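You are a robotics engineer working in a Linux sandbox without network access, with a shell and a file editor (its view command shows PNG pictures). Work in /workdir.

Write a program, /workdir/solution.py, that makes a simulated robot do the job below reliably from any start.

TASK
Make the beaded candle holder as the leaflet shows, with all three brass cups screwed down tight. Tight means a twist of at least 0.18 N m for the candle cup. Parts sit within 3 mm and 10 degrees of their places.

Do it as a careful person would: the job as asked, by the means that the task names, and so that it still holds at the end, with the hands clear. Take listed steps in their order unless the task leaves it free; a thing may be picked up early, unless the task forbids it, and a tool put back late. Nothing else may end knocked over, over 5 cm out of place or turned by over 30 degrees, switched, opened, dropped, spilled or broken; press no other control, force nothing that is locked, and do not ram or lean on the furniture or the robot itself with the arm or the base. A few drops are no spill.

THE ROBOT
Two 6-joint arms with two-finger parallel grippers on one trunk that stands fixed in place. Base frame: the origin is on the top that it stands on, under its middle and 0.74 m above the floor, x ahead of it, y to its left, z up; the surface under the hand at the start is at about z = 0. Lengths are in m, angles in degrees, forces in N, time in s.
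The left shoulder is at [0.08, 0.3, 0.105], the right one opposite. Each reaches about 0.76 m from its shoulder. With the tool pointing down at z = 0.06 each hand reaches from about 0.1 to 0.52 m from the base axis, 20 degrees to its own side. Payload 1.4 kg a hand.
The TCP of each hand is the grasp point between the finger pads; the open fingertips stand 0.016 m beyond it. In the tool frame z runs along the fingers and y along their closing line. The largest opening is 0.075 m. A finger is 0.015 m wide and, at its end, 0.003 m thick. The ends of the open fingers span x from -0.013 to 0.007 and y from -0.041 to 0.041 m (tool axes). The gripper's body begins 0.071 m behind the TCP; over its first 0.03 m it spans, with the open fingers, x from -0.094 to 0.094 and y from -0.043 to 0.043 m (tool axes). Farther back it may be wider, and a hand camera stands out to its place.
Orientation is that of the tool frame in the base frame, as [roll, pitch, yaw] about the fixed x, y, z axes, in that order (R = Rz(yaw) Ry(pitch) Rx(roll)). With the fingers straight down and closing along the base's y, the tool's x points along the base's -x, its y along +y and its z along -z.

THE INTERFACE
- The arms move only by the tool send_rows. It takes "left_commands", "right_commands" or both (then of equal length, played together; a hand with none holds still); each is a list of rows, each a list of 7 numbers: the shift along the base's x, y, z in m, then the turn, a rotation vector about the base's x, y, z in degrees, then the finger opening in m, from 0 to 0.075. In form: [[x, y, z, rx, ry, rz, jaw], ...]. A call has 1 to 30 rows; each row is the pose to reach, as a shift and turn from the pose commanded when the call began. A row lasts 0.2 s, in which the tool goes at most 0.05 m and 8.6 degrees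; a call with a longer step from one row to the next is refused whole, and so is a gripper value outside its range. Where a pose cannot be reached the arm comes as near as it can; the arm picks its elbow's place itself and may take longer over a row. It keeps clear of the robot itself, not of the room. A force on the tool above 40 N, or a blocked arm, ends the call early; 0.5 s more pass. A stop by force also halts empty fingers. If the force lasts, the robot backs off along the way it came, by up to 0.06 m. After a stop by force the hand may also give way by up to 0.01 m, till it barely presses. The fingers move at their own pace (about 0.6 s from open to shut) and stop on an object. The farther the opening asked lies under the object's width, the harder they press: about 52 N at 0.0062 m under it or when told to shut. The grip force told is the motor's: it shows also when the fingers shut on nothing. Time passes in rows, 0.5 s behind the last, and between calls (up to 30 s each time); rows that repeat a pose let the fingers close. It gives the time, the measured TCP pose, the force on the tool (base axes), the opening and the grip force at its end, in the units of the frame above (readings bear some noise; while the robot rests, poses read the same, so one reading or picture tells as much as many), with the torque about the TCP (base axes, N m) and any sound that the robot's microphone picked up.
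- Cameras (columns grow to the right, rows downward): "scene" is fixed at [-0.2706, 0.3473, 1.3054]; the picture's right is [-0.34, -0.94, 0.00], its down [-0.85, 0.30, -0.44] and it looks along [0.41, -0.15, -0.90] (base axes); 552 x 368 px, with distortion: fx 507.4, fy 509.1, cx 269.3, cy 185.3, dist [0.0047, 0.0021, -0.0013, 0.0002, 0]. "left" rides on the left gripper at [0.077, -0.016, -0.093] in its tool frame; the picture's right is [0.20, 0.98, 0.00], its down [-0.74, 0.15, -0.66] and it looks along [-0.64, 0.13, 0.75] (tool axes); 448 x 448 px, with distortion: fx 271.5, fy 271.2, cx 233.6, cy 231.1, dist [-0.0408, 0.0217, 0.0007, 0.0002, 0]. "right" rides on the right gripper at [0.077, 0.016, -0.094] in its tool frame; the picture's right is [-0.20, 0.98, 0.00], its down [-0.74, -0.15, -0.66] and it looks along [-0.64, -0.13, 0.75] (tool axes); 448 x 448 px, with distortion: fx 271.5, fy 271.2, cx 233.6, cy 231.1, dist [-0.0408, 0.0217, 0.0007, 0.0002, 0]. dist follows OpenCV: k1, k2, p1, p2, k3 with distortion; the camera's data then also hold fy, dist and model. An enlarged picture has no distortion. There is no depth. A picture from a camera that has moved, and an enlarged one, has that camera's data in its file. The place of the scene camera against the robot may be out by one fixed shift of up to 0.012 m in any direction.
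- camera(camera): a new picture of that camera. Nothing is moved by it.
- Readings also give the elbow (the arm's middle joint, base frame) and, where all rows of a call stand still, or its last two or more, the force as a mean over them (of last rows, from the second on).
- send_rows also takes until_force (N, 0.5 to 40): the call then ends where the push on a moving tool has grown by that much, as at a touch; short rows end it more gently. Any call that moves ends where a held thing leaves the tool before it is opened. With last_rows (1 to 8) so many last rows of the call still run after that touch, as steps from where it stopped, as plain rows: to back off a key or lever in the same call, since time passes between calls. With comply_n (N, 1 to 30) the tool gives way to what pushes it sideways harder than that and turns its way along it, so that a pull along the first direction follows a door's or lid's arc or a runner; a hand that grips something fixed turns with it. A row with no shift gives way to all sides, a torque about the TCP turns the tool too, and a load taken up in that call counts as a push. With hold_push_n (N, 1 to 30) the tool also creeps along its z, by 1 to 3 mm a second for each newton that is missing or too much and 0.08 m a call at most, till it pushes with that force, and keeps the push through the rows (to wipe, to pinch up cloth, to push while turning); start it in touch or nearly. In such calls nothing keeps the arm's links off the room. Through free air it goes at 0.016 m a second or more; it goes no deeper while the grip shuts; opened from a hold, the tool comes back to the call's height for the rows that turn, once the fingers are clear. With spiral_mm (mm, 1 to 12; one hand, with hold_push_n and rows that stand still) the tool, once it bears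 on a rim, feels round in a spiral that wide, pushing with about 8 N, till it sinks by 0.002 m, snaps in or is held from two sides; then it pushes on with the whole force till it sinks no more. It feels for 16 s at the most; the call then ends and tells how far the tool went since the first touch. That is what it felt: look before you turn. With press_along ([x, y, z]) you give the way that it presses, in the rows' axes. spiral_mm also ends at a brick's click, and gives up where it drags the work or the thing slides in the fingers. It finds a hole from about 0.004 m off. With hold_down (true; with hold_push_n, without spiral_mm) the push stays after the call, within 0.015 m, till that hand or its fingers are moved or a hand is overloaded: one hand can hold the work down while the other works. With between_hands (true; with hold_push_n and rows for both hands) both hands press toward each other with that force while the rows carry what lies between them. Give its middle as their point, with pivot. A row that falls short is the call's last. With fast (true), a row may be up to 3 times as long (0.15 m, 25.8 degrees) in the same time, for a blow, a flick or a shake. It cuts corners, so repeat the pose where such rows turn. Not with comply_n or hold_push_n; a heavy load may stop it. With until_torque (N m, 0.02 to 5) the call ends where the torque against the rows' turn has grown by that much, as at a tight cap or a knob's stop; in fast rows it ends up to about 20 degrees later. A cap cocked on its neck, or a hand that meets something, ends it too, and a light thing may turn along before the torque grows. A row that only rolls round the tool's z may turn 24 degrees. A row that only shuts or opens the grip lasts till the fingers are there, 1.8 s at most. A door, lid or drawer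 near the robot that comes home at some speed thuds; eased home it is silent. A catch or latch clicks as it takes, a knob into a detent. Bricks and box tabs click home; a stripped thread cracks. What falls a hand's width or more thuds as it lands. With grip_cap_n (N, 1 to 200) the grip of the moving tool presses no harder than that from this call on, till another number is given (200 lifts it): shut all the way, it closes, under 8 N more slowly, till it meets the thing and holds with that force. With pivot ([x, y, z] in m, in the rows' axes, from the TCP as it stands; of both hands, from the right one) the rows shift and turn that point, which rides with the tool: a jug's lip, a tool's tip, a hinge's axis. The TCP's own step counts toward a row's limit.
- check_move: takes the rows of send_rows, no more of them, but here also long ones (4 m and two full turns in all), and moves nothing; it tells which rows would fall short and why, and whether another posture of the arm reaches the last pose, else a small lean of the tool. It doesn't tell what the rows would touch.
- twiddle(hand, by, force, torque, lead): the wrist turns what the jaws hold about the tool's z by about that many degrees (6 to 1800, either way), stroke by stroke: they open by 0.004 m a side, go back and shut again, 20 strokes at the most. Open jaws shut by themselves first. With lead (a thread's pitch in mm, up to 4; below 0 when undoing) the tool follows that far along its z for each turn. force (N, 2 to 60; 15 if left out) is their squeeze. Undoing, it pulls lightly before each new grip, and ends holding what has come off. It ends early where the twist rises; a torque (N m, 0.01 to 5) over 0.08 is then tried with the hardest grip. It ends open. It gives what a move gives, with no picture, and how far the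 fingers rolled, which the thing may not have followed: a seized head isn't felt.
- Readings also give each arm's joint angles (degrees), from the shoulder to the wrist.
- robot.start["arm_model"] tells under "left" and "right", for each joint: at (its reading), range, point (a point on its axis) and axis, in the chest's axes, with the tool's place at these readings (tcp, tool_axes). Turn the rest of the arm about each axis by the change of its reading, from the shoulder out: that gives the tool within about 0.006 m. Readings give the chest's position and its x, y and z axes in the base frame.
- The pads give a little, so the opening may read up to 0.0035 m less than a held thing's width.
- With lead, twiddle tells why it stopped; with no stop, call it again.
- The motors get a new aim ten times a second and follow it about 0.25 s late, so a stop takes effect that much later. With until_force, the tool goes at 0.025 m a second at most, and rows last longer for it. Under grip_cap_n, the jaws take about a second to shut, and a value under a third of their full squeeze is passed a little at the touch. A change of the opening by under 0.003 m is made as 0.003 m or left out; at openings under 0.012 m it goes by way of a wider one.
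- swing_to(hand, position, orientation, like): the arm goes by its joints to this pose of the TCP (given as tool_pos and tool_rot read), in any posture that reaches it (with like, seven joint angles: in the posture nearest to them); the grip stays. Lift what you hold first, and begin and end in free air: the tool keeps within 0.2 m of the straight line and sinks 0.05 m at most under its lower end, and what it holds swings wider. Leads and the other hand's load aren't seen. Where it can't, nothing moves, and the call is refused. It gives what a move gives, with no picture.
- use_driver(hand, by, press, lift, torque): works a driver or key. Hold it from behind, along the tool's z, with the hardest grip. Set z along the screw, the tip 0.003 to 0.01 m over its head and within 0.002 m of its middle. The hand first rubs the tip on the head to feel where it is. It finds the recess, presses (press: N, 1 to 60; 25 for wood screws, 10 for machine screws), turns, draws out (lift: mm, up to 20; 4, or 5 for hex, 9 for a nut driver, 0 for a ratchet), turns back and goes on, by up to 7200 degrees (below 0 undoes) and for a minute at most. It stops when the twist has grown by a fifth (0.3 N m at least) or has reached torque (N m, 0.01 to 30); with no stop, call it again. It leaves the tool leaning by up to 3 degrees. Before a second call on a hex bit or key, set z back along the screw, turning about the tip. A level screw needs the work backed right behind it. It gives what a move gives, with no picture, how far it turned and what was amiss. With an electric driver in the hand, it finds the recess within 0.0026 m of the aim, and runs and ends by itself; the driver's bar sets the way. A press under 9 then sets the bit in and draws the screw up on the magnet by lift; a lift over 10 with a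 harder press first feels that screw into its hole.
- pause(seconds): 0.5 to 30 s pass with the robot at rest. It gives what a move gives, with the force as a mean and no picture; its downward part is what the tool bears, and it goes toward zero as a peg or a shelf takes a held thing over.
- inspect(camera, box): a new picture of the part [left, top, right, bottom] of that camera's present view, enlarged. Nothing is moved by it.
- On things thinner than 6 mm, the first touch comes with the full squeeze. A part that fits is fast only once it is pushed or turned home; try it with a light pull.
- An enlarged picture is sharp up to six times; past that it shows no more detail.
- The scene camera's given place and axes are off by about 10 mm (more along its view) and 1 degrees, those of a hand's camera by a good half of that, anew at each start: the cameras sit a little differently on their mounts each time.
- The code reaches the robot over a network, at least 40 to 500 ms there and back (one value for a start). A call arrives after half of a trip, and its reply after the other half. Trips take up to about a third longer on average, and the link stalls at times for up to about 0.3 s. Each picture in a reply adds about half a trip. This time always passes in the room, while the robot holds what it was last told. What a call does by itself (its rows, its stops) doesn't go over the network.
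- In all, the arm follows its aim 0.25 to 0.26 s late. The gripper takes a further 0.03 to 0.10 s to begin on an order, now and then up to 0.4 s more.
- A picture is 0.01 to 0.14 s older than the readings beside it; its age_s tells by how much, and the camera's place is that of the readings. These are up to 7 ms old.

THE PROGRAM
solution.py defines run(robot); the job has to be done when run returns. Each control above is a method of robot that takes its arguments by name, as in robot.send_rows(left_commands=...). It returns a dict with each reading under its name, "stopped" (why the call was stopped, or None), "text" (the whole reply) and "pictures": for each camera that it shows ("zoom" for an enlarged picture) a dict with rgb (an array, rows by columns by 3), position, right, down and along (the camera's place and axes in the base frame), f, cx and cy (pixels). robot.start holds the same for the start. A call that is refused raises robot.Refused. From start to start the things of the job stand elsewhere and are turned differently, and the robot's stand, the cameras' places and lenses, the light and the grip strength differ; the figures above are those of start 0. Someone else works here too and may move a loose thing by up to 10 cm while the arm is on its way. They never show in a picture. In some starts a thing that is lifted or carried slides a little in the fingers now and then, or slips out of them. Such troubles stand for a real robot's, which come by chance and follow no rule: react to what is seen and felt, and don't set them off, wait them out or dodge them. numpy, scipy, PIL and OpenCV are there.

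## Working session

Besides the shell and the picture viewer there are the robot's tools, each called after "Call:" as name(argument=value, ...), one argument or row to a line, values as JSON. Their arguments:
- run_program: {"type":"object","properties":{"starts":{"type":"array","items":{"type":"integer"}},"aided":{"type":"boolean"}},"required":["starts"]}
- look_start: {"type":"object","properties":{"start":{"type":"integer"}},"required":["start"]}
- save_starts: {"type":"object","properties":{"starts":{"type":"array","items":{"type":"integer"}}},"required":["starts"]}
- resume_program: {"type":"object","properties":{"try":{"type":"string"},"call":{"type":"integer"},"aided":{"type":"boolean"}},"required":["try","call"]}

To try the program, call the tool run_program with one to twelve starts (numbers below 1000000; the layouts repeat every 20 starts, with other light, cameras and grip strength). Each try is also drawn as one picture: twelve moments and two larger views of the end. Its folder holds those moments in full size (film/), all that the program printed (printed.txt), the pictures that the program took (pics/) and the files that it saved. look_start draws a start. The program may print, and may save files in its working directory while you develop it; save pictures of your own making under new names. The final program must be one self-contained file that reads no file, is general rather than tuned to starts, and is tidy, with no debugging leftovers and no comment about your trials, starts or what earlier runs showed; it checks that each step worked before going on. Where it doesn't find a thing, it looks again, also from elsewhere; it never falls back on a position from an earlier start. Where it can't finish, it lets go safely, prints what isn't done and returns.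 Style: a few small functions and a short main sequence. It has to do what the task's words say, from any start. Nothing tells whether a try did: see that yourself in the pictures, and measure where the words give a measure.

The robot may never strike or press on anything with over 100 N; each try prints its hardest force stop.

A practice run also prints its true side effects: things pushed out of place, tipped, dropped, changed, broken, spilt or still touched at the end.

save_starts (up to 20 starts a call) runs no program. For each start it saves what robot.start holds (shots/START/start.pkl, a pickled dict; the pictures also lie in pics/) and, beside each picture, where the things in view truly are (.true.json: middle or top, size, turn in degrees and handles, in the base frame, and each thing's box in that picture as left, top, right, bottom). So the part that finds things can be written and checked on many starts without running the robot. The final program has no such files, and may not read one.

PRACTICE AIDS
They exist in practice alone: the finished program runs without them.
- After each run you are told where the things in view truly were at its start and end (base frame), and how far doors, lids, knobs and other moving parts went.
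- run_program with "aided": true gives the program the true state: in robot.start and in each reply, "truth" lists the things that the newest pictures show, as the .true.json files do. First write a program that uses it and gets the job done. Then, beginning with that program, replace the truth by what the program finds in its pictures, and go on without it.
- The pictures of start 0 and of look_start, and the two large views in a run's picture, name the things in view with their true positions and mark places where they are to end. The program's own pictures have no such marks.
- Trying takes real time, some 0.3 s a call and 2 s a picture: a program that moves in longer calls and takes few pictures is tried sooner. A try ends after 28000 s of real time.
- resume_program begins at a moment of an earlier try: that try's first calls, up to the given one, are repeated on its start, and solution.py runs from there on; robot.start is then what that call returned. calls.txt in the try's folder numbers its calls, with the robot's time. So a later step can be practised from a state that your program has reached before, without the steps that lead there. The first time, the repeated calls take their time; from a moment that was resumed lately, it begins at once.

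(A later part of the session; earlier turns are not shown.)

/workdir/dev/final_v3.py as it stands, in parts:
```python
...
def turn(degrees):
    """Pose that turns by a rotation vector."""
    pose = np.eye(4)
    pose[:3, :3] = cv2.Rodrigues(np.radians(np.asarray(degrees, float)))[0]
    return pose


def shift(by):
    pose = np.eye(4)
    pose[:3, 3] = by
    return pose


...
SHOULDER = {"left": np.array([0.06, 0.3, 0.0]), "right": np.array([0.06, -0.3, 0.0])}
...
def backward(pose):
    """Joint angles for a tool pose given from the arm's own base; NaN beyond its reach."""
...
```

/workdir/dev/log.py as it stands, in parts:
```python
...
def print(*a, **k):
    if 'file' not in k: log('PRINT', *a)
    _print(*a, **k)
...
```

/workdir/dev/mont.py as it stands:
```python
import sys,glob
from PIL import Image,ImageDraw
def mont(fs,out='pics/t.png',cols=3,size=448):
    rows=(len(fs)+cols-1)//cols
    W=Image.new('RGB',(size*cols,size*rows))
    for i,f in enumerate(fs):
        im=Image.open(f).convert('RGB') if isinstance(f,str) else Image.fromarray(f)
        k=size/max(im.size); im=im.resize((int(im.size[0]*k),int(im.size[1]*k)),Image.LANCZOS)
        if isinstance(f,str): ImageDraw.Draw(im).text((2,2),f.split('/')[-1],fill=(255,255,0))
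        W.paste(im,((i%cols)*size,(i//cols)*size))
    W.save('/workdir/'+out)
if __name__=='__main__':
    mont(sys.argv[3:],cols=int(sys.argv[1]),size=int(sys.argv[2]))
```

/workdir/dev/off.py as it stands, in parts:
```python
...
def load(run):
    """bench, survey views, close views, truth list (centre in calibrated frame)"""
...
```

View /workdir/pics/t.png

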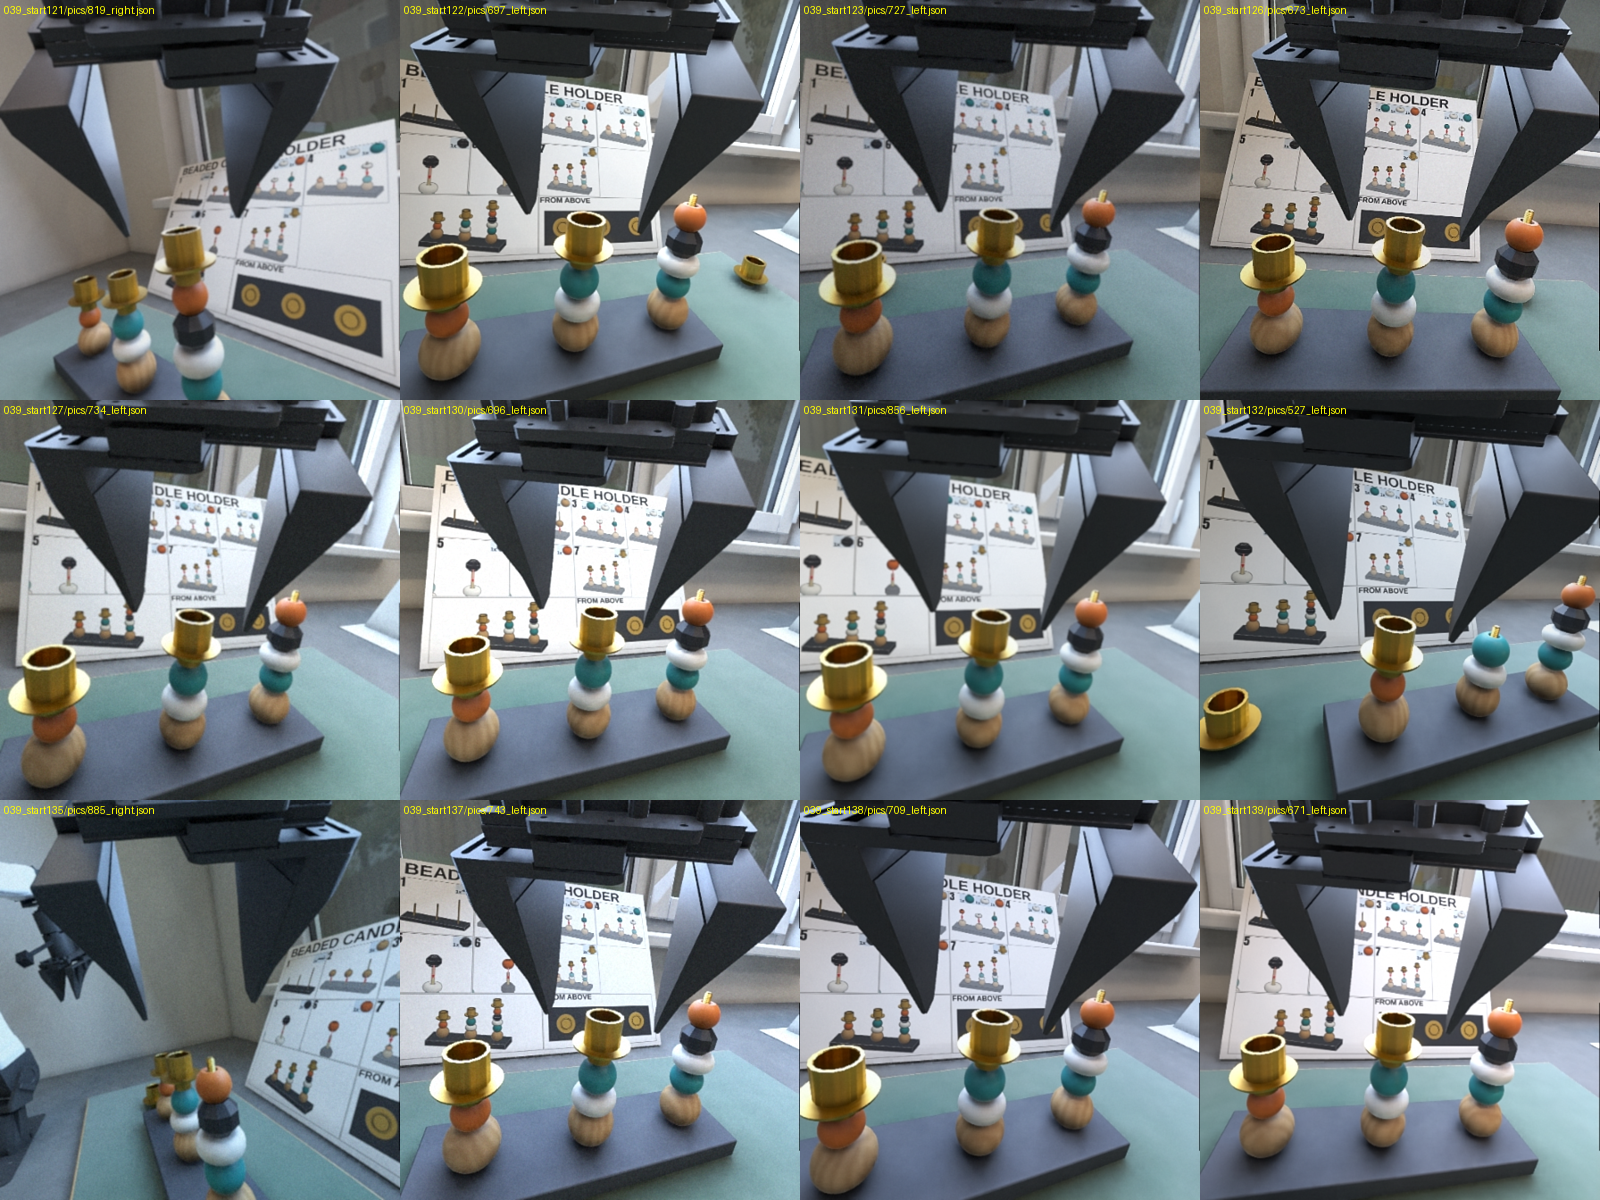

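```bash
cd /workdir; python - <<'E'
import glob,re
from PIL import Image, ImageDraw
for s in (135,137):
    L=open(f'runs/039_start{s}/calls.txt').read().split('\n')
    # look-rounds: runs of many camera calls
    cams=[int(l.split()[0]) for l in L if l.endswith('camera')]
    runs=[];a=cams[0];n=1
    for p,q in zip(cams,cams[1:]+[9999]):
        if q-p<=4: n+=1
        else:
            if n>8: runs.append((a,p))
            a=q;n=1
    print(s,runs)
    fs=sorted(glob.glob(f'runs/039_start{s}/pics/*.png'),key=lambda f:int(f.split('/')[-1].split('_')[0]))
    print(' '.join(f.split('/')[-1][:-4].replace('_left','l').replace('_right','r').replace('_zoom','z') for f in fs))
E
```

```text
135 [(6, 22), (30, 51), (559, 581), (586, 612), (770, 792), (797, 823)]
000_scene 000l 000r 008l 010l 013l 015l 018l 020l 023l 025l 028l 030z 033z 035z 038l 040l 043l 045l 048l 052r 055r 057r 060r 062r 065r 067z 070z 072z 075r 077r 079r 082r 085r 090z 101z 103l 104z 109l 110z 113z 120l 121z 127z 137z 141r 142z 146r 147z 152z 159r 160z 165z 175z 185z 192z 194r 195z 199r 200z 207z 215r 216z 221z 231z 233l 234z 239l 240z 245z 252l 253z 258z 265z 272z 275l 276z 279l 280z 284z 292l 293z 296z 307z 309l 310z 314l 315z 318z 325l 326z 330z 339z 342l 343z 347l 348z 352z 360l 361z 366z 375z 377r 378z 382r 383z 387z 395r 396z 400z 411z 413l 414z 418l 419z 422z 428l 429z 434z 443z 445r 446z 449r 450z 455z 462r 463z 468z 479z 481l 482z 486l 487z 490z 605l 606z 610z 616l 618l 620l 622l 624l 627l 629l 631l 633l 635l 637l 639l 644r 646r 648r 650r 652r 654r 656r 658r 660r 665l 666z 668l 669z 671l 672z 677z 687z 690r 691z 695r 696z 703z 798r 799z 803z 811z 820z 827z 834l 836l 838l 840l 842l 844l 846l 848l 850l 852l 854l 857l 862r 864r 866r 868r 870r 872r 874r 876r 878r 882r 883z 885r 886z 888r 889z 893z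 901z 903l 904z 909l 910z 912z 1018l 1019z
137 [(6, 22), (30, 49), (82, 134)]
000_scene 000l 000r 008l 010l 013l 015l 018l 020l 023l 025l 028l 030z 032z 035z 038l 040l 043l 045l 049r 051r 054r 056r 058r 061r 063z 066z 068z 071r 073r 076r 078r 081r 083r 089z 103l 105l 107l 109l 112l 114l 116l 118l 121l 123l 125l 128l 132r 135r 137r 139r 141r 143r 146r 148r 150r 155l 156z 159l 160z 162l 163z 166z 176z 179l 180z 184l 185z 188z 195l 196z 200z 208z 211l 212z 215l 216z 220z 228l 229z 234z 240z 242r 243z 248r 249z 256z 263r 264z 268z 275z 277l 278z 281l 282z 288z 294l 295z 298z 305z 307l 308z 312l 313z 319z 326l 327z 331z 339z 341r 342z 346r 347z 353z 360r 361z 365z 368z 376z 384z 393z 395l 396z 400l 401z 405z 413l 414z 418z 424z 426r 427z 431r 432z 439z 445r 446z 450z 458z 460l 461z 465l 466z 472z 479l 480z 483z 492z 494l 495z 499l 500z 505z 512l 513z 516z 524z 526l 527z 531l 532z 537z 628l 629z 632z 641z 643l 644z 647l 648z 653z 743l 744z 747z 757z 761l 762z 766l 767z 770z 874l 875z
```

```bash
cd /workdir; P=runs/039_start135/pics; Q=runs/039_start137/pics; python dev/mont.py 4 330 $P/610_zoom.png $P/803_zoom.png $P/811_zoom.png $P/820_zoom.png $P/827_zoom.png $P/893_zoom.png $P/1018_left.png $Q/089_zoom.png; sed -n '74,84p' runs/039_start137/calls.txt | tr '\n' ';'; echo; sed -n '745,772p' runs/039_start135/calls.txt | tr '\n' ';'
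```

```text
74 132.7 s send_rows;75 135.2 s send_rows;76 137.8 s send_rows;77 139.7 s send_rows;78 141.7 s send_rows;79 142.8 s send_rows;80 146.3 s send_rows;81 148.5 s send_rows;82 148.7 s camera;83 150.9 s send_rows;84 151.1 s camera;
745 1637.5 s send_rows;746 1639.8 s send_rows;747 1640.2 s inspect;748 1643.5 s send_rows;749 1645.7 s send_rows;750 1648.2 s send_rows;751 1649.5 s send_rows;752 1651.9 s send_rows;753 1654.0 s send_rows;754 1655.9 s send_rows;755 1661.3 s send_rows;756 1661.8 s inspect;757 1665.2 s send_rows;758 1666.5 s send_rows;759 1668.5 s send_rows;760 1670.3 s send_rows;761 1672.7 s send_rows;762 1674.8 s send_rows;763 1675.2 s inspect;764 1677.8 s send_rows;765 1679.9 s send_rows;766 1682.1 s send_rows;767 1683.5 s send_rows;768 1688.2 s send_rows;769 1690.4 s send_rows;770 1690.8 s camera;771 1693.5 s send_rows;772 1693.9 s camera;
```

View /workdir/pics/t.png

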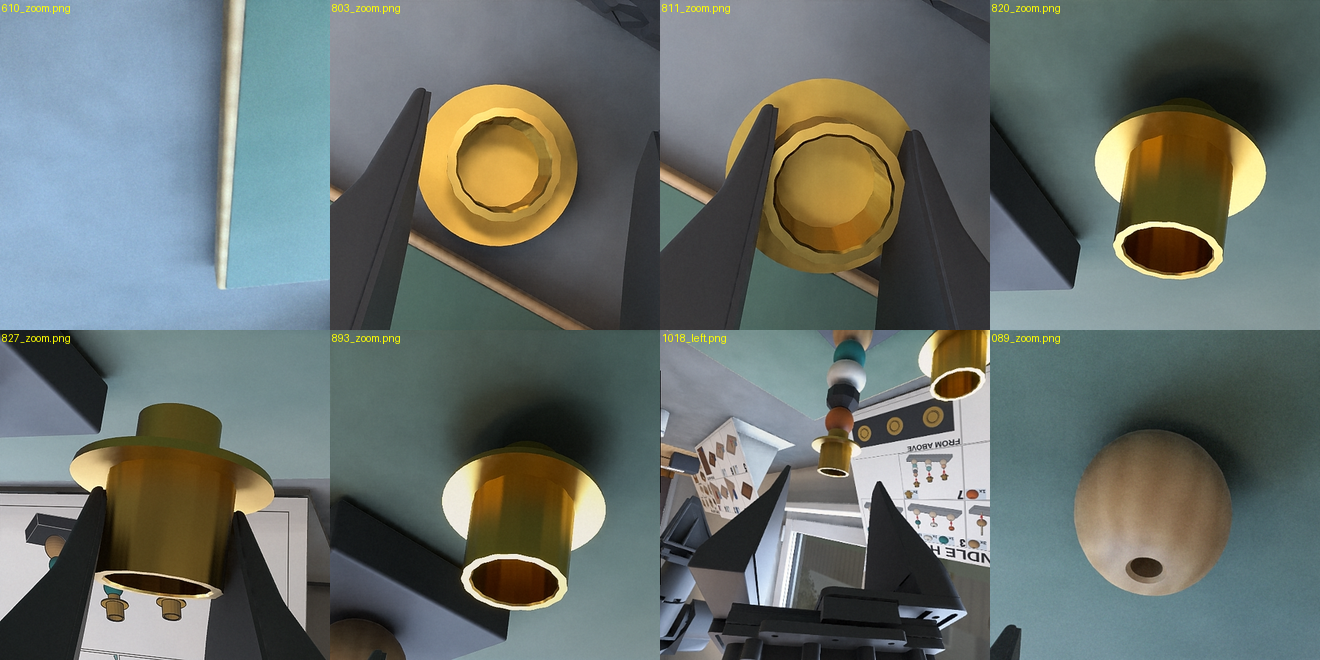

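```bash
cd /workdir; sed -n '68,83p' runs/039_start137/calls.txt | tr '\n' ';'; echo; python - <<'E'
import json,numpy as np
for n in ('089','166','200','234'):
    c=json.load(open(f'runs/039_start137/pics/{n}_zoom.json'))
    p=np.array(c['position']); R=np.array([c['right'],c['down'],c['along']])
    from PIL import Image
    w,h=Image.open(f'runs/039_start137/pics/{n}_zoom.png').size
    d=np.array([(w/2-c['cx'])/c['f'],(h/2-c['cy'])/c['f'],1])@R
    print(n,(p+d*(0.029-p[2])/d[2]).round(3))
E
Q=runs/039_start137/pics; python dev/mont.py 4 330 $Q/089_zoom.png $Q/103_left.png $Q/166_zoom.png $Q/176_zoom.png
```

```text
68 103.9 s send_rows;69 123.5 s send_rows;70 127.2 s send_rows;71 127.4 s inspect;72 129.6 s send_rows;73 131.4 s send_rows;74 132.7 s send_rows;75 135.2 s send_rows;76 137.8 s send_rows;77 139.7 s send_rows;78 141.7 s send_rows;79 142.8 s send_rows;80 146.3 s send_rows;81 148.5 s send_rows;82 148.7 s camera;83 150.9 s send_rows;
089 [0.354 0.318 0.029]
166 [0.319 0.361 0.029]
200 [ 0.164 -0.066  0.029]
234 [ 0.232 -0.217  0.029]
```

View /workdir/pics/t.png

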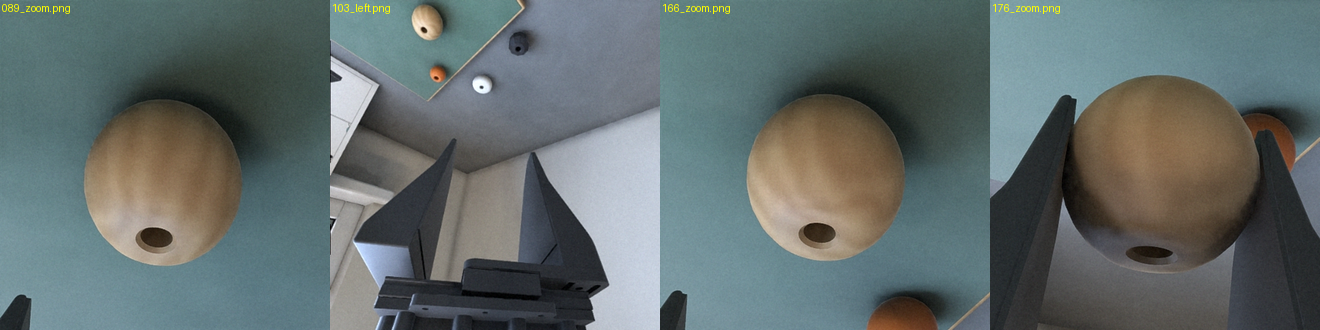

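Call:
run_program(
  starts=[140,144,145,148,149,153,154,156],
)

```text
start 140: the program ran to its end; ended at 1464 s after 772 calls; force stops 0; side effects: none; picture: runs/040_start140/film.png
truly, at the start (base frame, m): large bead middle [0.399, -0.076, 0.029], turned 160.0 degrees; small bead middle [0.143, 0.377, 0.011], turned 54.0 degrees; large bead middle [0.237, 0.54, 0.017], turned -95.0 degrees; disc bead middle [0.381, 0.068, 0.02], turned -86.0 degrees; round bead middle [0.232, 0.053, 0.025], turned -120.0 degrees; large bead middle [0.114, -0.025, 0.017], turned 179.0 degrees; round bead middle [0.153, 0.03, 0.013], turned -104.0 degrees; disc bead middle [0.267, 0.385, 0.02], turned 167.0 degrees; faceted bead middle [0.197, 0.408, 0.024], turned 139.0 degrees; small bead middle [0.199, -0.166, 0.011], turned -147.0 degrees; candle cup middle [0.157, 0.198, 0.019], turned 54.0 degrees; candle cup middle [0.395, 0.36, 0.03], turned -18.0 degrees; candle cup middle [0.139, -0.104, 0.018], turned -100.0 degrees; slate foot middle [0.305, 0.185, 0.086], turned -90.0 degrees; candle holder leaflet middle [0.565, 0.222, 0.133], turned -93.0 degrees; candle board middle [0.305, 0.185, 0.006], turned -90.0 degrees
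truly, at the end (base frame, m): large bead middle [0.304, 0.185, 0.048], turned -167.0 degrees; small bead middle [0.303, 0.095, 0.141], turned -3.0 degrees; large bead middle [0.306, 0.274, 0.048], turned -152.0 degrees; disc bead middle [0.303, 0.095, 0.099], turned -132.0 degrees; round bead middle [0.304, 0.094, 0.078], turned -95.0 degrees; large bead middle [0.303, 0.095, 0.048], turned 93.0 degrees; round bead middle [0.304, 0.185, 0.094], turned -99.0 degrees; disc bead middle [0.304, 0.185, 0.073], turned 127.0 degrees; faceted bead middle [0.303, 0.095, 0.119], turned 31.0 degrees; candle cup middle [0.304, 0.095, 0.17], turned -69.0 degrees; candle cup middle [0.305, 0.275, 0.104], turned -52.0 degrees; candle cup middle [0.305, 0.185, 0.125], turned -67.0 degrees; polish bottle middle [0.195, -0.46, 0.041], turned -90.0 degrees; care kit leaflet middle [0.414, -0.515, 0.133], turned -90.0 degrees; slate foot middle [0.305, 0.185, 0.086], turned -90.0 degrees; candle board middle [0.305, 0.185, 0.006], turned -90.0 degrees

start 144: the program ran to its end; ended at 136 s after 83 calls; force stops 0; side effects: candle bead is still touched; picture: runs/040_start144/film.png
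truly, at the start (base frame, m): large bead middle [0.194, -0.063, 0.017], turned -128.0 degrees; small bead middle [0.449, 0.27, 0.023], turned -137.0 degrees; large bead middle [0.332, 0.53, 0.018], turned 24.0 degrees; disc bead middle [0.261, 0.222, 0.02], turned 133.0 degrees; round bead middle [0.171, 0.275, 0.013], turned 72.0 degrees; large bead middle [0.357, -0.226, 0.017], turned -143.0 degrees; round bead middle [0.2, -0.196, 0.013], turned -85.0 degrees; disc bead middle [0.238, 0.476, 0.008], turned -31.0 degrees; faceted bead middle [0.341, 0.393, 0.024], turned 162.0 degrees; small bead middle [0.374, -0.025, 0.023], turned 78.0 degrees; candle cup middle [0.412, 0.414, 0.03], turned 77.0 degrees; candle cup middle [0.207, 0.051, 0.02], turned 158.0 degrees; slate foot middle [0.355, 0.135, 0.086], turned -90.0 degrees; candle board middle [0.355, 0.135, 0.006], turned -90.0 degrees; candle holder leaflet middle [0.613, 0.093, 0.133], turned -86.0 degrees; polish bottle middle [0.245, -0.51, 0.041], turned -90.0 degrees
truly, at the end (base frame, m): large bead middle [0.194, -0.063, 0.017], turned -128.0 degrees; small bead middle [0.449, 0.27, 0.023], turned -137.0 degrees; large bead middle [0.331, 0.531, 0.121], turned 25.0 degrees; disc bead middle [0.261, 0.222, 0.02], turned 133.0 degrees; round bead middle [0.171, 0.275, 0.013], turned 72.0 degrees; large bead middle [0.357, -0.226, 0.017], turned -143.0 degrees; round bead middle [0.2, -0.196, 0.013], turned -85.0 degrees; disc bead middle [0.238, 0.476, 0.008], turned -31.0 degrees; small bead middle [0.374, -0.025, 0.023], turned 78.0 degrees; candle cup middle [0.412, 0.414, 0.03], turned 77.0 degrees; candle cup middle [0.249, 0.307, 0.03], turned 15.0 degrees; candle cup middle [0.207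, 0.051, 0.02], turned 158.0 degrees; polish bottle middle [0.245, -0.51, 0.041], turned -90.0 degrees; care kit leaflet middle [0.464, -0.565, 0.133], turned -90.0 degrees; slate foot middle [0.355, 0.135, 0.086], turned -90.0 degrees; candle board middle [0.355, 0.135, 0.006], turned -90.0 degrees
Trouble: the arm fell short
Trouble: a pose is out of reach
Trouble: a pose is out of reach
Trouble: a pose is out of reach
Trouble: a pose is out of reach
Trouble: a pose is out of reach
Trouble: a pose is out of reach
Trouble: a pose is out of reach
Trouble: a pose is out of reach
Trouble: a pose is out of reach
Trouble: a pose is out of reach
Trouble: a pose is out of reach
Trouble: a pose is out of reach
Not done: drawing the hands back
Not done: the large bead on the short rod
Not done: the large bead on the middle rod
Not done: the large bead on the long rod
Not done: the small bead on the short rod
Not done: the disc bead on the middle rod
Not done: the round bead on the long rod
Not done: the round bead on the middle rod
Not done: the disc bead on the long rod
Not done: the faceted bead on the long rod
Not done: the small bead on the long rod
Not done: the candle cup on the short rod
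Not done: the candle cup on the middle rod
Not done: the candle cup on the long rod

start 145: the program ran to its end; ended at 1864 s after 974 calls; force stops 0; side effects: none; picture: runs/040_start145/film.png
truly, at the start (base frame, m): large bead middle [0.405, -0.046, 0.029], turned -61.0 degrees; small bead middle [0.254, 0.084, 0.023], turned 144.0 degrees; large bead middle [0.176, 0.317, 0.017], turned 155.0 degrees; disc bead middle [0.375, -0.168, 0.02], turned 120.0 degrees; round bead middle [0.44, 0.493, 0.013], turned -70.0 degrees; large bead middle [0.193, -0.071, 0.017], turned 99.0 degrees; round bead middle [0.457, -0.164, 0.025], turned -79.0 degrees; disc bead middle [0.438, 0.258, 0.02], turned -107.0 degrees; faceted bead middle [0.212, 0.138, 0.015], turned -31.0 degrees; small bead middle [0.439, -0.229, 0.011], turned 54.0 degrees; candle cup middle [0.29, 0.323, 0.03], turned 53.0 degrees; candle cup middle [0.182, 0.387, 0.018], turned -115.0 degrees; slate foot middle [0.355, 0.135, 0.086], turned -90.0 degrees; candle board middle [0.355, 0.135, 0.006], turned -90.0 degrees; candle holder leaflet middle [0.615, 0.167, 0.133], turned -90.0 degrees; polish bottle middle [0.245, -0.51, 0.041], turned -90.0 degrees
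truly, at the end (base frame, m): large bead middle [0.356, 0.224, 0.048], turned -36.0 degrees; small bead middle [0.355, 0.225, 0.075], turned -178.0 degrees; large bead middle [0.355, 0.044, 0.048], turned 153.0 degrees; round bead middle [0.354, 0.134, 0.094], turned -138.0 degrees; round bead middle [0.355, 0.045, 0.078], turned -60.0 degrees; disc bead middle [0.355, 0.044, 0.099], turned -56.0 degrees; faceted bead middle [0.355, 0.044, 0.119], turned -100.0 degrees; small bead middle [0.355, 0.044, 0.141], turned 97.0 degrees; candle cup middle [0.355, 0.224, 0.104], turned 23.0 degrees; candle cup middle [0.355, 0.044, 0.17], turned 113.0 degrees; candle cup middle [0.355, 0.134, 0.125], turned -69.0 degrees; polish bottle middle [0.245, -0.51, 0.041], turned -90.0 degrees; oil vial middle [0.145, -0.545, 0.034], turned -90.0 degrees; care kit leaflet middle [0.464, -0.565, 0.133], turned -90.0 degrees
Trouble: the round bead is not where it was
Trouble: the arm fell short
Trouble: the arm fell short

start 148: the program ran to its end; ended at 1707 s after 792 calls; force stops 0; side effects: none; picture: runs/040_start148/film.png
truly, at the start (base frame, m): large bead middle [0.478, -0.088, 0.017], turned -72.0 degrees; small bead middle [0.423, 0.367, 0.023], turned 82.0 degrees; large bead middle [0.317, 0.527, 0.017], turned 140.0 degrees; disc bead middle [0.274, -0.121, 0.02], turned -87.0 degrees; round bead middle [0.232, 0.464, 0.025], turned -83.0 degrees; large bead middle [0.436, -0.155, 0.017], turned -47.0 degrees; round bead middle [0.267, 0.02, 0.025], turned 85.0 degrees; disc bead middle [0.165, 0.533, 0.008], turned -76.0 degrees; faceted bead middle [0.24, 0.532, 0.012], turned 118.0 degrees; small bead middle [0.308, -0.169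, 0.011], turned -65.0 degrees; candle cup middle [0.159, 0.271, 0.021], turned -79.0 degrees; candle cup middle [0.118, 0.44, 0.018], turned -107.0 degrees; candle cup middle [0.221, 0.14, 0.03], turned 71.0 degrees; slate foot middle [0.305, 0.185, 0.086], turned -90.0 degrees; candle holder leaflet middle [0.572, 0.251, 0.133], turned -88.0 degrees; candle board middle [0.305, 0.185, 0.006], turned -90.0 degrees
truly, at the end (base frame, m): large bead middle [0.303, 0.185, 0.048], turned -60.0 degrees; large bead middle [0.304, 0.275, 0.048], turned 86.0 degrees; disc bead middle [0.302, 0.185, 0.073], turned -46.0 degrees; large bead middle [0.3, 0.095, 0.048], turned -8.0 degrees; round bead middle [0.3, 0.096, 0.078], turned 72.0 degrees; disc bead middle [0.3, 0.095, 0.099], turned 174.0 degrees; faceted bead middle [0.3, 0.095, 0.119], turned 26.0 degrees; small bead middle [0.3, 0.095, 0.141], turned -39.0 degrees; candle cup middle [0.301, 0.095, 0.17], turned 124.0 degrees; candle cup middle [0.305, 0.275, 0.104], turned 119.0 degrees; candle cup middle [0.303, 0.185, 0.125], turned 47.0 degrees; polish bottle middle [0.195, -0.46, 0.041], turned -90.0 degrees; care kit leaflet middle [0.414, -0.515, 0.133], turned -90.0 degrees; slate foot middle [0.303, 0.185, 0.086], turned -91.0 degrees; candle board middle [0.305, 0.185, 0.006], turned -90.0 degrees

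start 149: the program ran to its end; ended at 1533 s after 767 calls; force stops 0; side effects: none; picture: runs/040_start149/film.png
truly, at the start (base frame, m): large bead middle [0.309, -0.176, 0.029], turned 0.0 degrees; small bead middle [0.45, 0.283, 0.023], turned 44.0 degrees; large bead middle [0.359, 0.469, 0.017], turned 12.0 degrees; disc bead middle [0.263, 0.117, 0.02], turned 64.0 degrees; round bead middle [0.197, 0.262, 0.013], turned 83.0 degrees; large bead middle [0.507, -0.288, 0.017], turned -76.0 degrees; round bead middle [0.277, -0.033, 0.025], turned -106.0 degrees; disc bead middle [0.403, 0.353, 0.015], turned 27.0 degrees; faceted bead middle [0.255, 0.332, 0.024], turned -17.0 degrees; small bead middle [0.166, -0.104, 0.011], turned -105.0 degrees; candle cup middle [0.27, 0.392, 0.018], turned 10.0 degrees; candle cup middle [0.377, -0.139, 0.03], turned -146.0 degrees; slate foot middle [0.355, 0.035, 0.086], turned -90.0 degrees; candle board middle [0.355, 0.035, 0.006], turned -90.0 degrees; candle holder leaflet middle [0.615, 0.02, 0.133], turned -89.0 degrees; polish bottle middle [0.245, -0.61, 0.041], turned -90.0 degrees
truly, at the end (base frame, m): large bead middle [0.355, 0.034, 0.048], turned 21.0 degrees; small bead middle [0.354, 0.125, 0.075], turned 12.0 degrees; large bead middle [0.355, 0.125, 0.048], turned -46.0 degrees; disc bead middle [0.354, 0.035, 0.073], turned 74.0 degrees; round bead middle [0.354, 0.035, 0.094], turned 30.0 degrees; large bead middle [0.355, -0.056, 0.048], turned -40.0 degrees; round bead middle [0.356, -0.055, 0.078], turned -126.0 degrees; disc bead middle [0.355, -0.055, 0.099], turned -109.0 degrees; faceted bead middle [0.355, -0.055, 0.119], turned -124.0 degrees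; small bead middle [0.355, -0.055, 0.141], turned -124.0 degrees; candle cup middle [0.355, 0.124, 0.104], turned -57.0 degrees; candle cup middle [0.355, -0.056, 0.17], turned 64.0 degrees; candle cup middle [0.355, 0.034, 0.125], turned 141.0 degrees; polish bottle middle [0.245, -0.61, 0.041], turned -90.0 degrees; slate foot middle [0.355, 0.034, 0.086], turned -90.0 degrees; oil vial middle [0.145, -0.645, 0.034], turned -90.0 degrees

start 153: the program ran to its end; ended at 1774 s after 849 calls; force stops 0; side effects: none; picture: runs/040_start153/film.png
truly, at the start (base frame, m): large bead middle [0.477, -0.117, 0.029], turned -23.0 degrees; small bead middle [0.165, 0.365, 0.011], turned 101.0 degrees; disc bead middle [0.355, -0.2, 0.008], turned -60.0 degrees; round bead middle [0.375, 0.48, 0.013], turned -145.0 degrees; large bead middle [0.199, -0.017, 0.017], turned 141.0 degrees; round bead middle [0.425, -0.051, 0.025], turned 23.0 degrees; disc bead middle [0.216, 0.365, 0.015], turned 128.0 degrees; faceted bead middle [0.412, 0.331, 0.024], turned 109.0 degrees; small bead middle [0.445, 0.012, 0.023], turned 81.0 degrees; candle cup middle [0.292, 0.493, 0.018], turned -77.0 degrees; candle cup middle [0.338, -0.053, 0.03], turned -44.0 degrees; candle cup middle [0.229, -0.191, 0.018], turned -145.0 degrees; slate foot middle [0.355, 0.135, 0.086], turned -90.0 degrees; candle board middle [0.355, 0.135, 0.006], turned -90.0 degrees; polish bottle middle [0.245, -0.51, 0.041], turned -90.0 degrees; care kit leaflet middle [0.464, -0.565, 0.133], turned -90.0 degrees
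truly, at the end (base frame, m): large bead middle [0.356, 0.135, 0.048], turned 4.0 degrees; small bead middle [0.357, 0.045, 0.141], turned 48.0 degrees; large bead middle [0.357, 0.225, 0.048], turned 130.0 degrees; disc bead middle [0.356, 0.135, 0.073], turned -43.0 degrees; round bead middle [0.356, 0.135, 0.094], turned 161.0 degrees; large bead middle [0.355, 0.044, 0.048], turned 158.0 degrees; round bead middle [0.357, 0.045, 0.078], turned 32.0 degrees; disc bead middle [0.356, 0.045, 0.099], turned 72.0 degrees; faceted bead middle [0.357, 0.045, 0.119], turned 61.0 degrees; small bead middle [0.357, 0.225, 0.075], turned 68.0 degrees; candle cup middle [0.358, 0.225, 0.104], turned -149.0 degrees; candle cup middle [0.357, 0.135, 0.125], turned -25.0 degrees; candle cup middle [0.356, 0.045, 0.17], turned -123.0 degrees; polish bottle middle [0.245, -0.51, 0.041], turned -90.0 degrees; care kit leaflet middle [0.464, -0.565, 0.133], turned -90.0 degrees; slate foot middle [0.357, 0.135, 0.086], turned -91.0 degrees

start 154: the program ran to its end; ended at 1554 s after 772 calls; force stops 0; side effects: none; picture: runs/040_start154/film.png
truly, at the start (base frame, m): large bead middle [0.165, 0.028, 0.017], turned -19.0 degrees; large bead middle [0.17, 0.34, 0.017], turned -161.0 degrees; disc bead middle [0.272, 0.004, 0.02], turned 113.0 degrees; round bead middle [0.303, 0.479, 0.013], turned -144.0 degrees; large bead middle [0.311, -0.202, 0.017], turned 163.0 degrees; round bead middle [0.453, -0.108, 0.025], turned 12.0 degrees; disc bead middle [0.422, 0.427, 0.02], turned -121.0 degrees; faceted bead middle [0.402, 0.362, 0.024], turned 12.0 degrees; small bead middle [0.438, -0.056, 0.023], turned 116.0 degrees; candle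 cup middle [0.468, 0.361, 0.03], turned -89.0 degrees; candle cup middle [0.191, -0.083, 0.018], turned -70.0 degrees; candle cup middle [0.215, -0.158, 0.019], turned 87.0 degrees; slate foot middle [0.355, 0.135, 0.086], turned -90.0 degrees; candle board middle [0.355, 0.135, 0.006], turned -90.0 degrees; candle holder leaflet middle [0.622, 0.168, 0.133], turned -89.0 degrees; care kit leaflet middle [0.464, -0.565, 0.133], turned -90.0 degrees
truly, at the end (base frame, m): large bead middle [0.356, 0.224, 0.048], turned 35.0 degrees; small bead middle [0.357, 0.224, 0.075], turned 61.0 degrees; large bead middle [0.355, 0.045, 0.048], turned 100.0 degrees; disc bead middle [0.355, 0.134, 0.073], turned 130.0 degrees; round bead middle [0.355, 0.134, 0.094], turned 147.0 degrees; large bead middle [0.355, 0.134, 0.048], turned 170.0 degrees; round bead middle [0.355, 0.044, 0.078], turned 29.0 degrees; disc bead middle [0.355, 0.044, 0.099], turned 173.0 degrees; faceted bead middle [0.355, 0.044, 0.119], turned -44.0 degrees; small bead middle [0.355, 0.045, 0.141], turned 134.0 degrees; candle cup middle [0.357, 0.224, 0.104], turned -153.0 degrees; candle cup middle [0.356, 0.134, 0.125], turned -51.0 degrees; candle cup middle [0.355, 0.044, 0.17], turned 83.0 degrees; polish bottle middle [0.245, -0.51, 0.041], turned -90.0 degrees; care kit leaflet middle [0.464, -0.565, 0.133], turned -90.0 degrees; slate foot middle [0.356, 0.134, 0.086], turned -91.0 degrees

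start 156: the program ran to its end; ended at 1491 s after 788 calls; force stops 0; side effects: none; picture: runs/040_start156/film.png
truly, at the start (base frame, m): large bead middle [0.407, -0.055, 0.029], turned 158.0 degrees; small bead middle [0.399, 0.383, 0.023], turned -117.0 degrees; large bead middle [0.193, 0.556, 0.017], turned -180.0 degrees; disc bead middle [0.223, 0.055, 0.02], turned 8.0 degrees; round bead middle [0.213, 0.134, 0.025], turned 179.0 degrees; large bead middle [0.146, -0.005, 0.017], turned 66.0 degrees; round bead middle [0.334, -0.15, 0.013], turned -175.0 degrees; disc bead middle [0.151, 0.413, 0.008], turned 175.0 degrees; faceted bead middle [0.16, 0.363, 0.014], turned -19.0 degrees; small bead middle [0.254, 0.006, 0.023], turned 58.0 degrees; candle cup middle [0.413, 0.284, 0.03], turned 114.0 degrees; candle cup middle [0.213, 0.185, 0.03], turned 90.0 degrees; candle cup middle [0.391, 0.041, 0.03], turned -22.0 degrees; slate foot middle [0.305, 0.185, 0.086], turned -90.0 degrees; candle board middle [0.305, 0.185, 0.006], turned -90.0 degrees; candle holder leaflet middle [0.577, 0.212, 0.133], turned -90.0 degrees
truly, at the end (base frame, m): large bead middle [0.306, 0.183, 0.048], turned -175.0 degrees; small bead middle [0.306, 0.274, 0.075], turned -142.0 degrees; large bead middle [0.306, 0.274, 0.048], turned 113.0 degrees; disc bead middle [0.305, 0.184, 0.073], turned 25.0 degrees; round bead middle [0.305, 0.184, 0.094], turned -129.0 degrees; large bead middle [0.305, 0.095, 0.048], turned 77.0 degrees; round bead middle [0.305, 0.093, 0.078], turned -163.0 degrees; disc bead middle [0.304, 0.094, 0.099], turned 170.0 degrees; faceted bead middle [0.304, 0.094, 0.119], turned -41.0 degrees; small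 bead middle [0.304, 0.094, 0.141], turned 57.0 degrees; candle cup middle [0.306, 0.274, 0.104], turned 130.0 degrees; candle cup middle [0.305, 0.184, 0.125], turned 42.0 degrees; candle cup middle [0.305, 0.094, 0.17], turned -42.0 degrees; polish bottle middle [0.195, -0.46, 0.041], turned -90.0 degrees; care kit leaflet middle [0.414, -0.515, 0.133], turned -90.0 degrees; oil vial middle [0.095, -0.495, 0.034], turned -90.0 degrees
```

```bash
cd /workdir; tail -18 runs/040_start144/calls.txt; ls runs/040_start144/pics | tail -8; ls runs/040_start144/film; cat dev/wrap.py dev/log.py | head -90; cat dev/r42.py | head -30
```

```text
66 90.4 s send_rows
67 90.5 s camera
68 93.9 s send_rows
69 111.7 s send_rows
70 114.7 s send_rows
71 114.8 s inspect
72 117.3 s send_rows
73 122.5 s send_rows
74 124.1 s send_rows
75 124.1 s inspect
76 126.2 s send_rows
77 127.8 s send_rows
78 128.8 s send_rows
79 130.0 s send_rows
80 132.4 s send_rows
81 134.2 s send_rows
82 134.3 s inspect
83 135.9 s send_rows
081_right.json
081_right.png
086_zoom.json
086_zoom.png
091_zoom.json
091_zoom.png
099_zoom.json
099_zoom.png
00_0s.png
01_13s.png
02_20s.png
03_33s.png
04_47s.png
05_53s.png
06_65s.png
07_71s.png
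08_84s.png
09_112s.png
10_122s.png
11_136s.png


# ======== development only
import pickle, os, time
np.set_printoptions(precision=4, suppress=True, linewidth=170)
class Counted:
    def __init__(s, robot, n=0): s.r, s.n, s.start, s.Refused, s.truth, s.last = robot, n, robot.start, robot.Refused, robot.start.get('truth'), robot.start
    def __getattr__(s, name):
        def call(**k):
            s.n += 1
            r = getattr(s.r, name)(**k)
            if r.get('truth'): s.truth = r['truth']
            s.last = r
            return r
        return call
def dump_views(views, name='views.pkl'):
    pickle.dump([dict(v.__dict__, arm=v.arm.hand, error=v.arm.error, rgb=v.rgb.astype('u1')) for v in views], open(name, 'wb'))


_R = None; _T = {}
def tilt_of(pose): return angle_between(pose[:3, 2], Z)
def _fmt(x):
    if isinstance(x, np.ndarray): return '[' + ' '.join('%.1f' % v for v in x.ravel()) + ']'
    if isinstance(x, (float, np.floating)): return '%.4f' % x if abs(x) < .1 else '%.2f' % x
    return str(x)
_LOG = open('log.txt', 'w')
def log(*a, show=None, site=None, truth=None, state=None, short=None):
    a = list(a)
    if short is not None:
        a = [l[:200] for l in short.split('\n') if 'short' in l or 'reach' in l or 'sound' in l or 'heard' in l]
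        if not a: return
    if state is not None: save_state(state)
    if show:
        s, k, p = show; im = np.ascontiguousarray(s.view.rgb.astype('u1'))
        for u in s.pixels(p, s.edges(k, p)[0]):
            if abs(u).max() < 3e3: cv2.circle(im, (int(u[0] * 16), int(u[1] * 16)), 16, (255, 0, 0), -1, cv2.LINE_AA, 4)
        cv2.imwrite(f'fit_{_R.n:04d}.jpg', im[..., ::-1])
        pickle.dump((dict(s.view.__dict__, arm=s.view.arm.hand, error=s.view.arm.error, load=None, rgb=cv2.imencode('.png', s.view.rgb.astype('u1'))[1]), k.name, p), open(f'fit_{_R.n:04d}.pkl', 'wb'))
    if site:
        marks, p = site; v = marks[-1].view; im = np.ascontiguousarray(v.rgb.astype('u1'))
        for m in marks:
            if m.view is v:
                for u, e in zip(m.pixels, m.misfit(p, v.camera())):
                    cv2.circle(im, (int(u[0] * 16), int(u[1] * 16)), 16, (255, 0, 0) if abs(e) > 1.2 else (0, 0, 255), -1, cv2.LINE_AA, 4)
        cv2.imwrite(f'site_{_R.n:04d}.jpg', im[..., ::-1])
    if truth and _R.truth:
        arm, rod = truth
        for t in _R.truth:
            if t['name'] == 'slate foot': _T['foot'] = t
        L = [t for t in _R.truth if arm.load and t['name'] == arm.load.kind.name]
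        if L and 'foot' in _T:
            f = _T['foot']; tip = apply(level_pose([*f['centre'][:2], f['yaw'] + 90]), RODS[rod])
            t = min(L, key=lambda t: np.linalg.norm(t['centre'] - tip))
            a += ['TRUE', (t['centre'] - tip - Z * arm.load.kind.height / 2) * 1e3, t['tilt'], t['yaw'], 'foot', np.array([*f['centre'][:2], f['yaw']]) * [1e3, 1e3, 1]]
    print(_R.n, *map(_fmt, a), file=_LOG, flush=True)
_print = print
def print(*a, **k):
    if 'file' not in k: log('PRINT', *a)
    _print(*a, **k)
def save_state(bench, extra=None):
    d = dict(bench.__dict__, arms=[{k: v for k, v in a.__dict__.items() if k not in ('robot', 'reply', 'wide_view')} for a in bench.arms])
    d['wide'] = [dict(a.wide_view.__dict__, arm=None, rgb=np.zeros((448, 1))) for a in bench.arms]
    d['loose'] = [dict(p.__dict__, kind=p.kind.name) for p in bench.loose]
    d['lookouts'] = None
    d['stacks'] = [[k.name for k in s] for s in bench.stacks]
    pickle.dump((d, extra), open(f'state_{_R.n}.pkl', 'wb'))
def load_state(run, n):
    d, extra = pickle.load(open(f'/workdir/runs/{run}/state_{n}.pkl', 'rb'))
    bench = Bench.__new__(Bench); K = {k.name: k for k in KINDS}
    bench.__dict__.update(d); bench.arms = []
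    for e, w in zip(d['arms'], d['wide']):
        a = Arm.__new__(Arm); a.__dict__.update(e, robot=_R, reply=_R.r.pause(seconds=.5))
        a.wide_view = View.__new__(View); a.wide_view.__dict__.update(w, arm=a); bench.arms.append(a)
    _R.n += 2; bench.lookouts = itertools.cycle((0.8, 0.9, 1))
    bench.stacks = [[K[k] for k in s] for s in d['stacks']]
    bench.loose = [Part(K[p['kind']], p['pose']) for p in d['loose']]
    return bench
_run = run
def run(robot):
    global _R, Bench, survey, ORDER
    _R = Counted(robot)
    if robot.start['time_s'] > 1:
        name, n = open('/workdir/dev/resume.txt').read().split()
        _R.n = int(n); b = load_state(name, int(n)); _add = add_part; done = [sum(map(len, b.stacks))]
        def add(bench, kind, rod, again):
            if done[0] > 0: done[0] -= 1
            else: _add(bench, kind, rod, again)
        globals().update(add_part=add, Bench=lambda r: b, survey=lambda b: None)
    _run(_R)
    log('END', _R.last.get('time_s'))


def run(robot):
    global _R
    _R = Counted(robot)
    b = load_state('033_start42', 630); arm = b.arms[0]; arm.jaw = 0
    for a in b.arms: a.swing = 0; a.joints()
    arm.load = Part(CUP, inverse(CUP.grip(40)))
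    look_at_load(arm)
    v = arm.look(); site = fit_site(b, [v], 2)
    log('  bottom', hole_at(arm, site, 2) * 1e3, lean_of(arm.load), truth=(arm, 2))
    try: finish(b, arm, 2, site)
    except Trouble as t: print(t)
```

View /workdir/runs/040_start144/film.png

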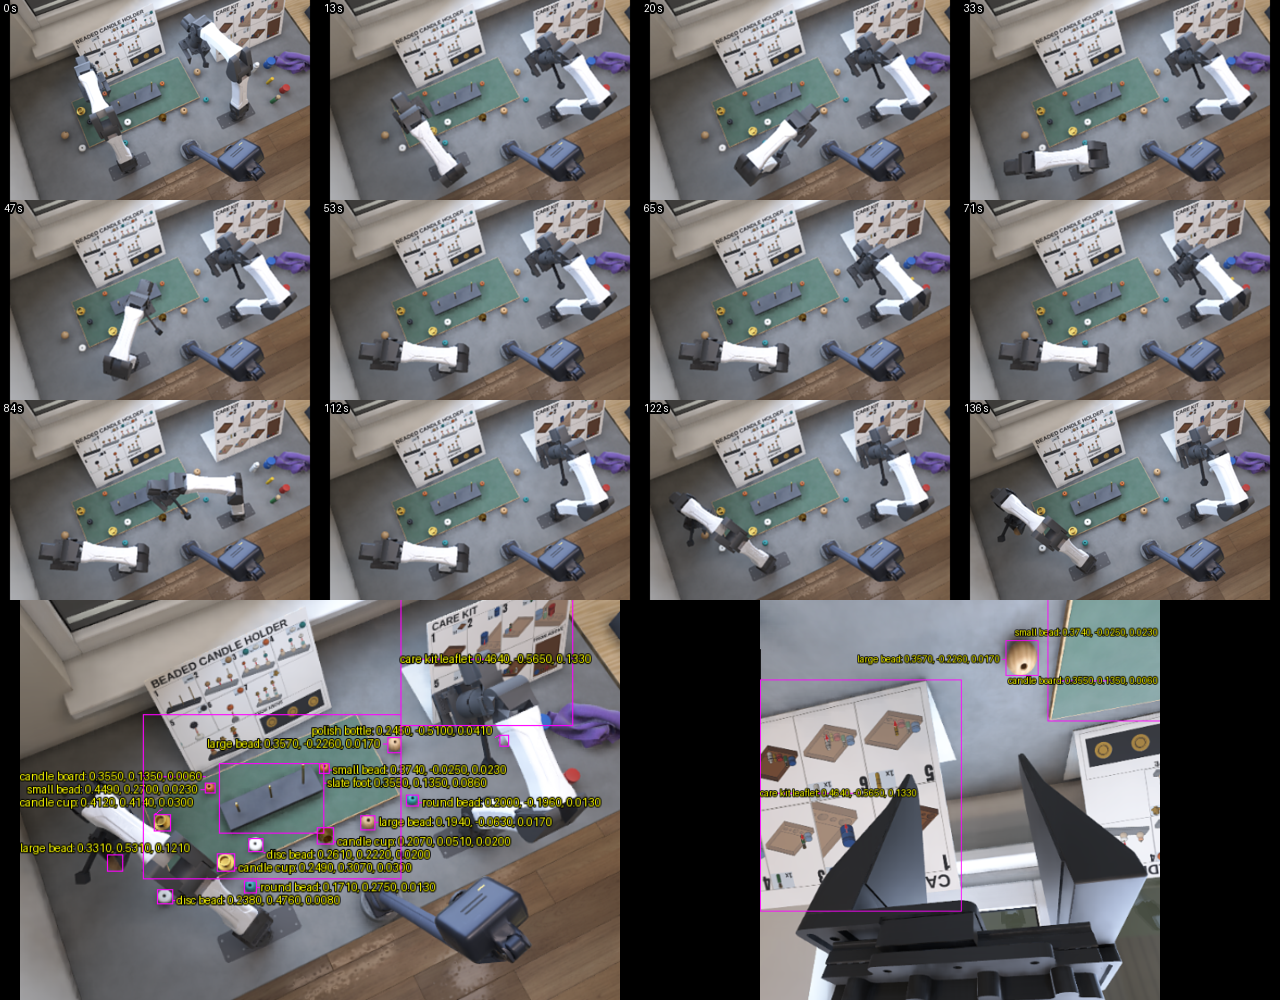

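```bash
cd /workdir; cat > solution.py <<'E'
import sys
sys.path.insert(0, '/workdir/dev')
import numpy as np
def run(robot):
    print(robot.start['text'])
E
cat dev/final_v3.py > /tmp/a.py; cat >> /tmp/a.py <<'E'


def run(robot):
    print(robot.start['text'])
    r = robot.start
    roll, pitch, yaw = r["left_tool_rot"]
    p = shift(r["left_tool_pos"]) @ turn(Z * yaw) @ turn(Y * pitch) @ turn(X * roll)
    print(backward(shift(-SHOULDER['left']) @ p))
E
cp /tmp/a.py solution.py
```

```text
(no output)
```

Call:
resume_program(
  try="040_start144",
  call=83,
)

```text
start 144: the program ran to its end; ended at 136 s after 0 calls; force stops 0; side effects: candle bead is still touched; picture: runs/041_start144/film.png
truly, at the start (base frame, m): large bead middle [0.194, -0.063, 0.017], turned -128.0 degrees; small bead middle [0.449, 0.27, 0.023], turned -137.0 degrees; large bead middle [0.332, 0.53, 0.018], turned 24.0 degrees; disc bead middle [0.261, 0.222, 0.02], turned 133.0 degrees; round bead middle [0.171, 0.275, 0.013], turned 72.0 degrees; large bead middle [0.357, -0.226, 0.017], turned -143.0 degrees; round bead middle [0.2, -0.196, 0.013], turned -85.0 degrees; disc bead middle [0.238, 0.476, 0.008], turned -31.0 degrees; faceted bead middle [0.341, 0.393, 0.024], turned 162.0 degrees; small bead middle [0.374, -0.025, 0.023], turned 78.0 degrees; candle cup middle [0.412, 0.414, 0.03], turned 77.0 degrees; candle cup middle [0.207, 0.051, 0.02], turned 158.0 degrees; slate foot middle [0.355, 0.135, 0.086], turned -90.0 degrees; candle board middle [0.355, 0.135, 0.006], turned -90.0 degrees; candle holder leaflet middle [0.613, 0.093, 0.133], turned -86.0 degrees; polish bottle middle [0.245, -0.51, 0.041], turned -90.0 degrees
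truly, at the end (base frame, m): large bead middle [0.194, -0.063, 0.017], turned -128.0 degrees; small bead middle [0.449, 0.27, 0.023], turned -137.0 degrees; large bead middle [0.331, 0.531, 0.121], turned 25.0 degrees; disc bead middle [0.261, 0.222, 0.02], turned 133.0 degrees; round bead middle [0.171, 0.275, 0.013], turned 72.0 degrees; large bead middle [0.357, -0.226, 0.017], turned -143.0 degrees; round bead middle [0.2, -0.196, 0.013], turned -85.0 degrees; disc bead middle [0.238, 0.476, 0.008], turned -31.0 degrees; faceted bead middle [0.341, 0.393, 0.024], turned 162.0 degrees; small bead middle [0.374, -0.025, 0.023], turned 78.0 degrees; candle cup middle [0.412, 0.414, 0.03], turned 77.0 degrees; candle cup middle [0.249, 0.307, 0.03], turned 15.0 degrees; candle cup middle [0.207, 0.051, 0.02], turned 158.0 degrees; polish bottle middle [0.245, -0.51, 0.041], turned -90.0 degrees; care kit leaflet middle [0.464, -0.565, 0.133], turned -90.0 degrees; slate foot middle [0.355, 0.135, 0.086], turned -90.0 degrees
time_s: 135.9
left_tool_pos: [0.3324, 0.5305, 0.1313]
left_tool_rot: [-174.3, -12.2, 127.6]
left_wrist_force: [-0.3, -0.5, -1.0]
left_moment: [0.04, -0.01, -0.02]
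left_opening: 0.0365
left_grasp_force: 28.7
left_joint angles: [-28.2, 26.1, 0.0, 74.3, 87.3, 101.1, -79.3]
left_elbow: [0.1799, 0.364, 0.342]
left hand out of reach, approached as far as the arm can: row 3 (row 3: joint 4 at its end (1 is at the shoulder); short by 0.005 m and 0.0 degrees)
right_tool_pos: [0.2616, -0.2985, 0.2437]
right_tool_rot: [-179.5, 22.6, -179.5]
right_wrist_force: [0.4, 0.7, 0.1]
right_moment: [-0.02, 0.0, -0.02]
right_opening: 0.0601
right_grasp_force: 0.1
right_joint angles: [0.9, -19.3, 0.0, 92.5, 84.2, 90.7, 0.4]
right_elbow: [-0.0069, -0.3013, 0.3539]
left joints allow a turn about the tool's z of: [30.0, -10.0]
chest position: [-0.0001, -0.0001, 0.105]
chest axes: [[1.0, 0.0, 0.0], [0.0, 1.0, 0.0], [0.0, 0.0, 1.0]]
[28.23115935 26.10804012 74.26456406 87.3695003  11.02905473 79.27291805]
```

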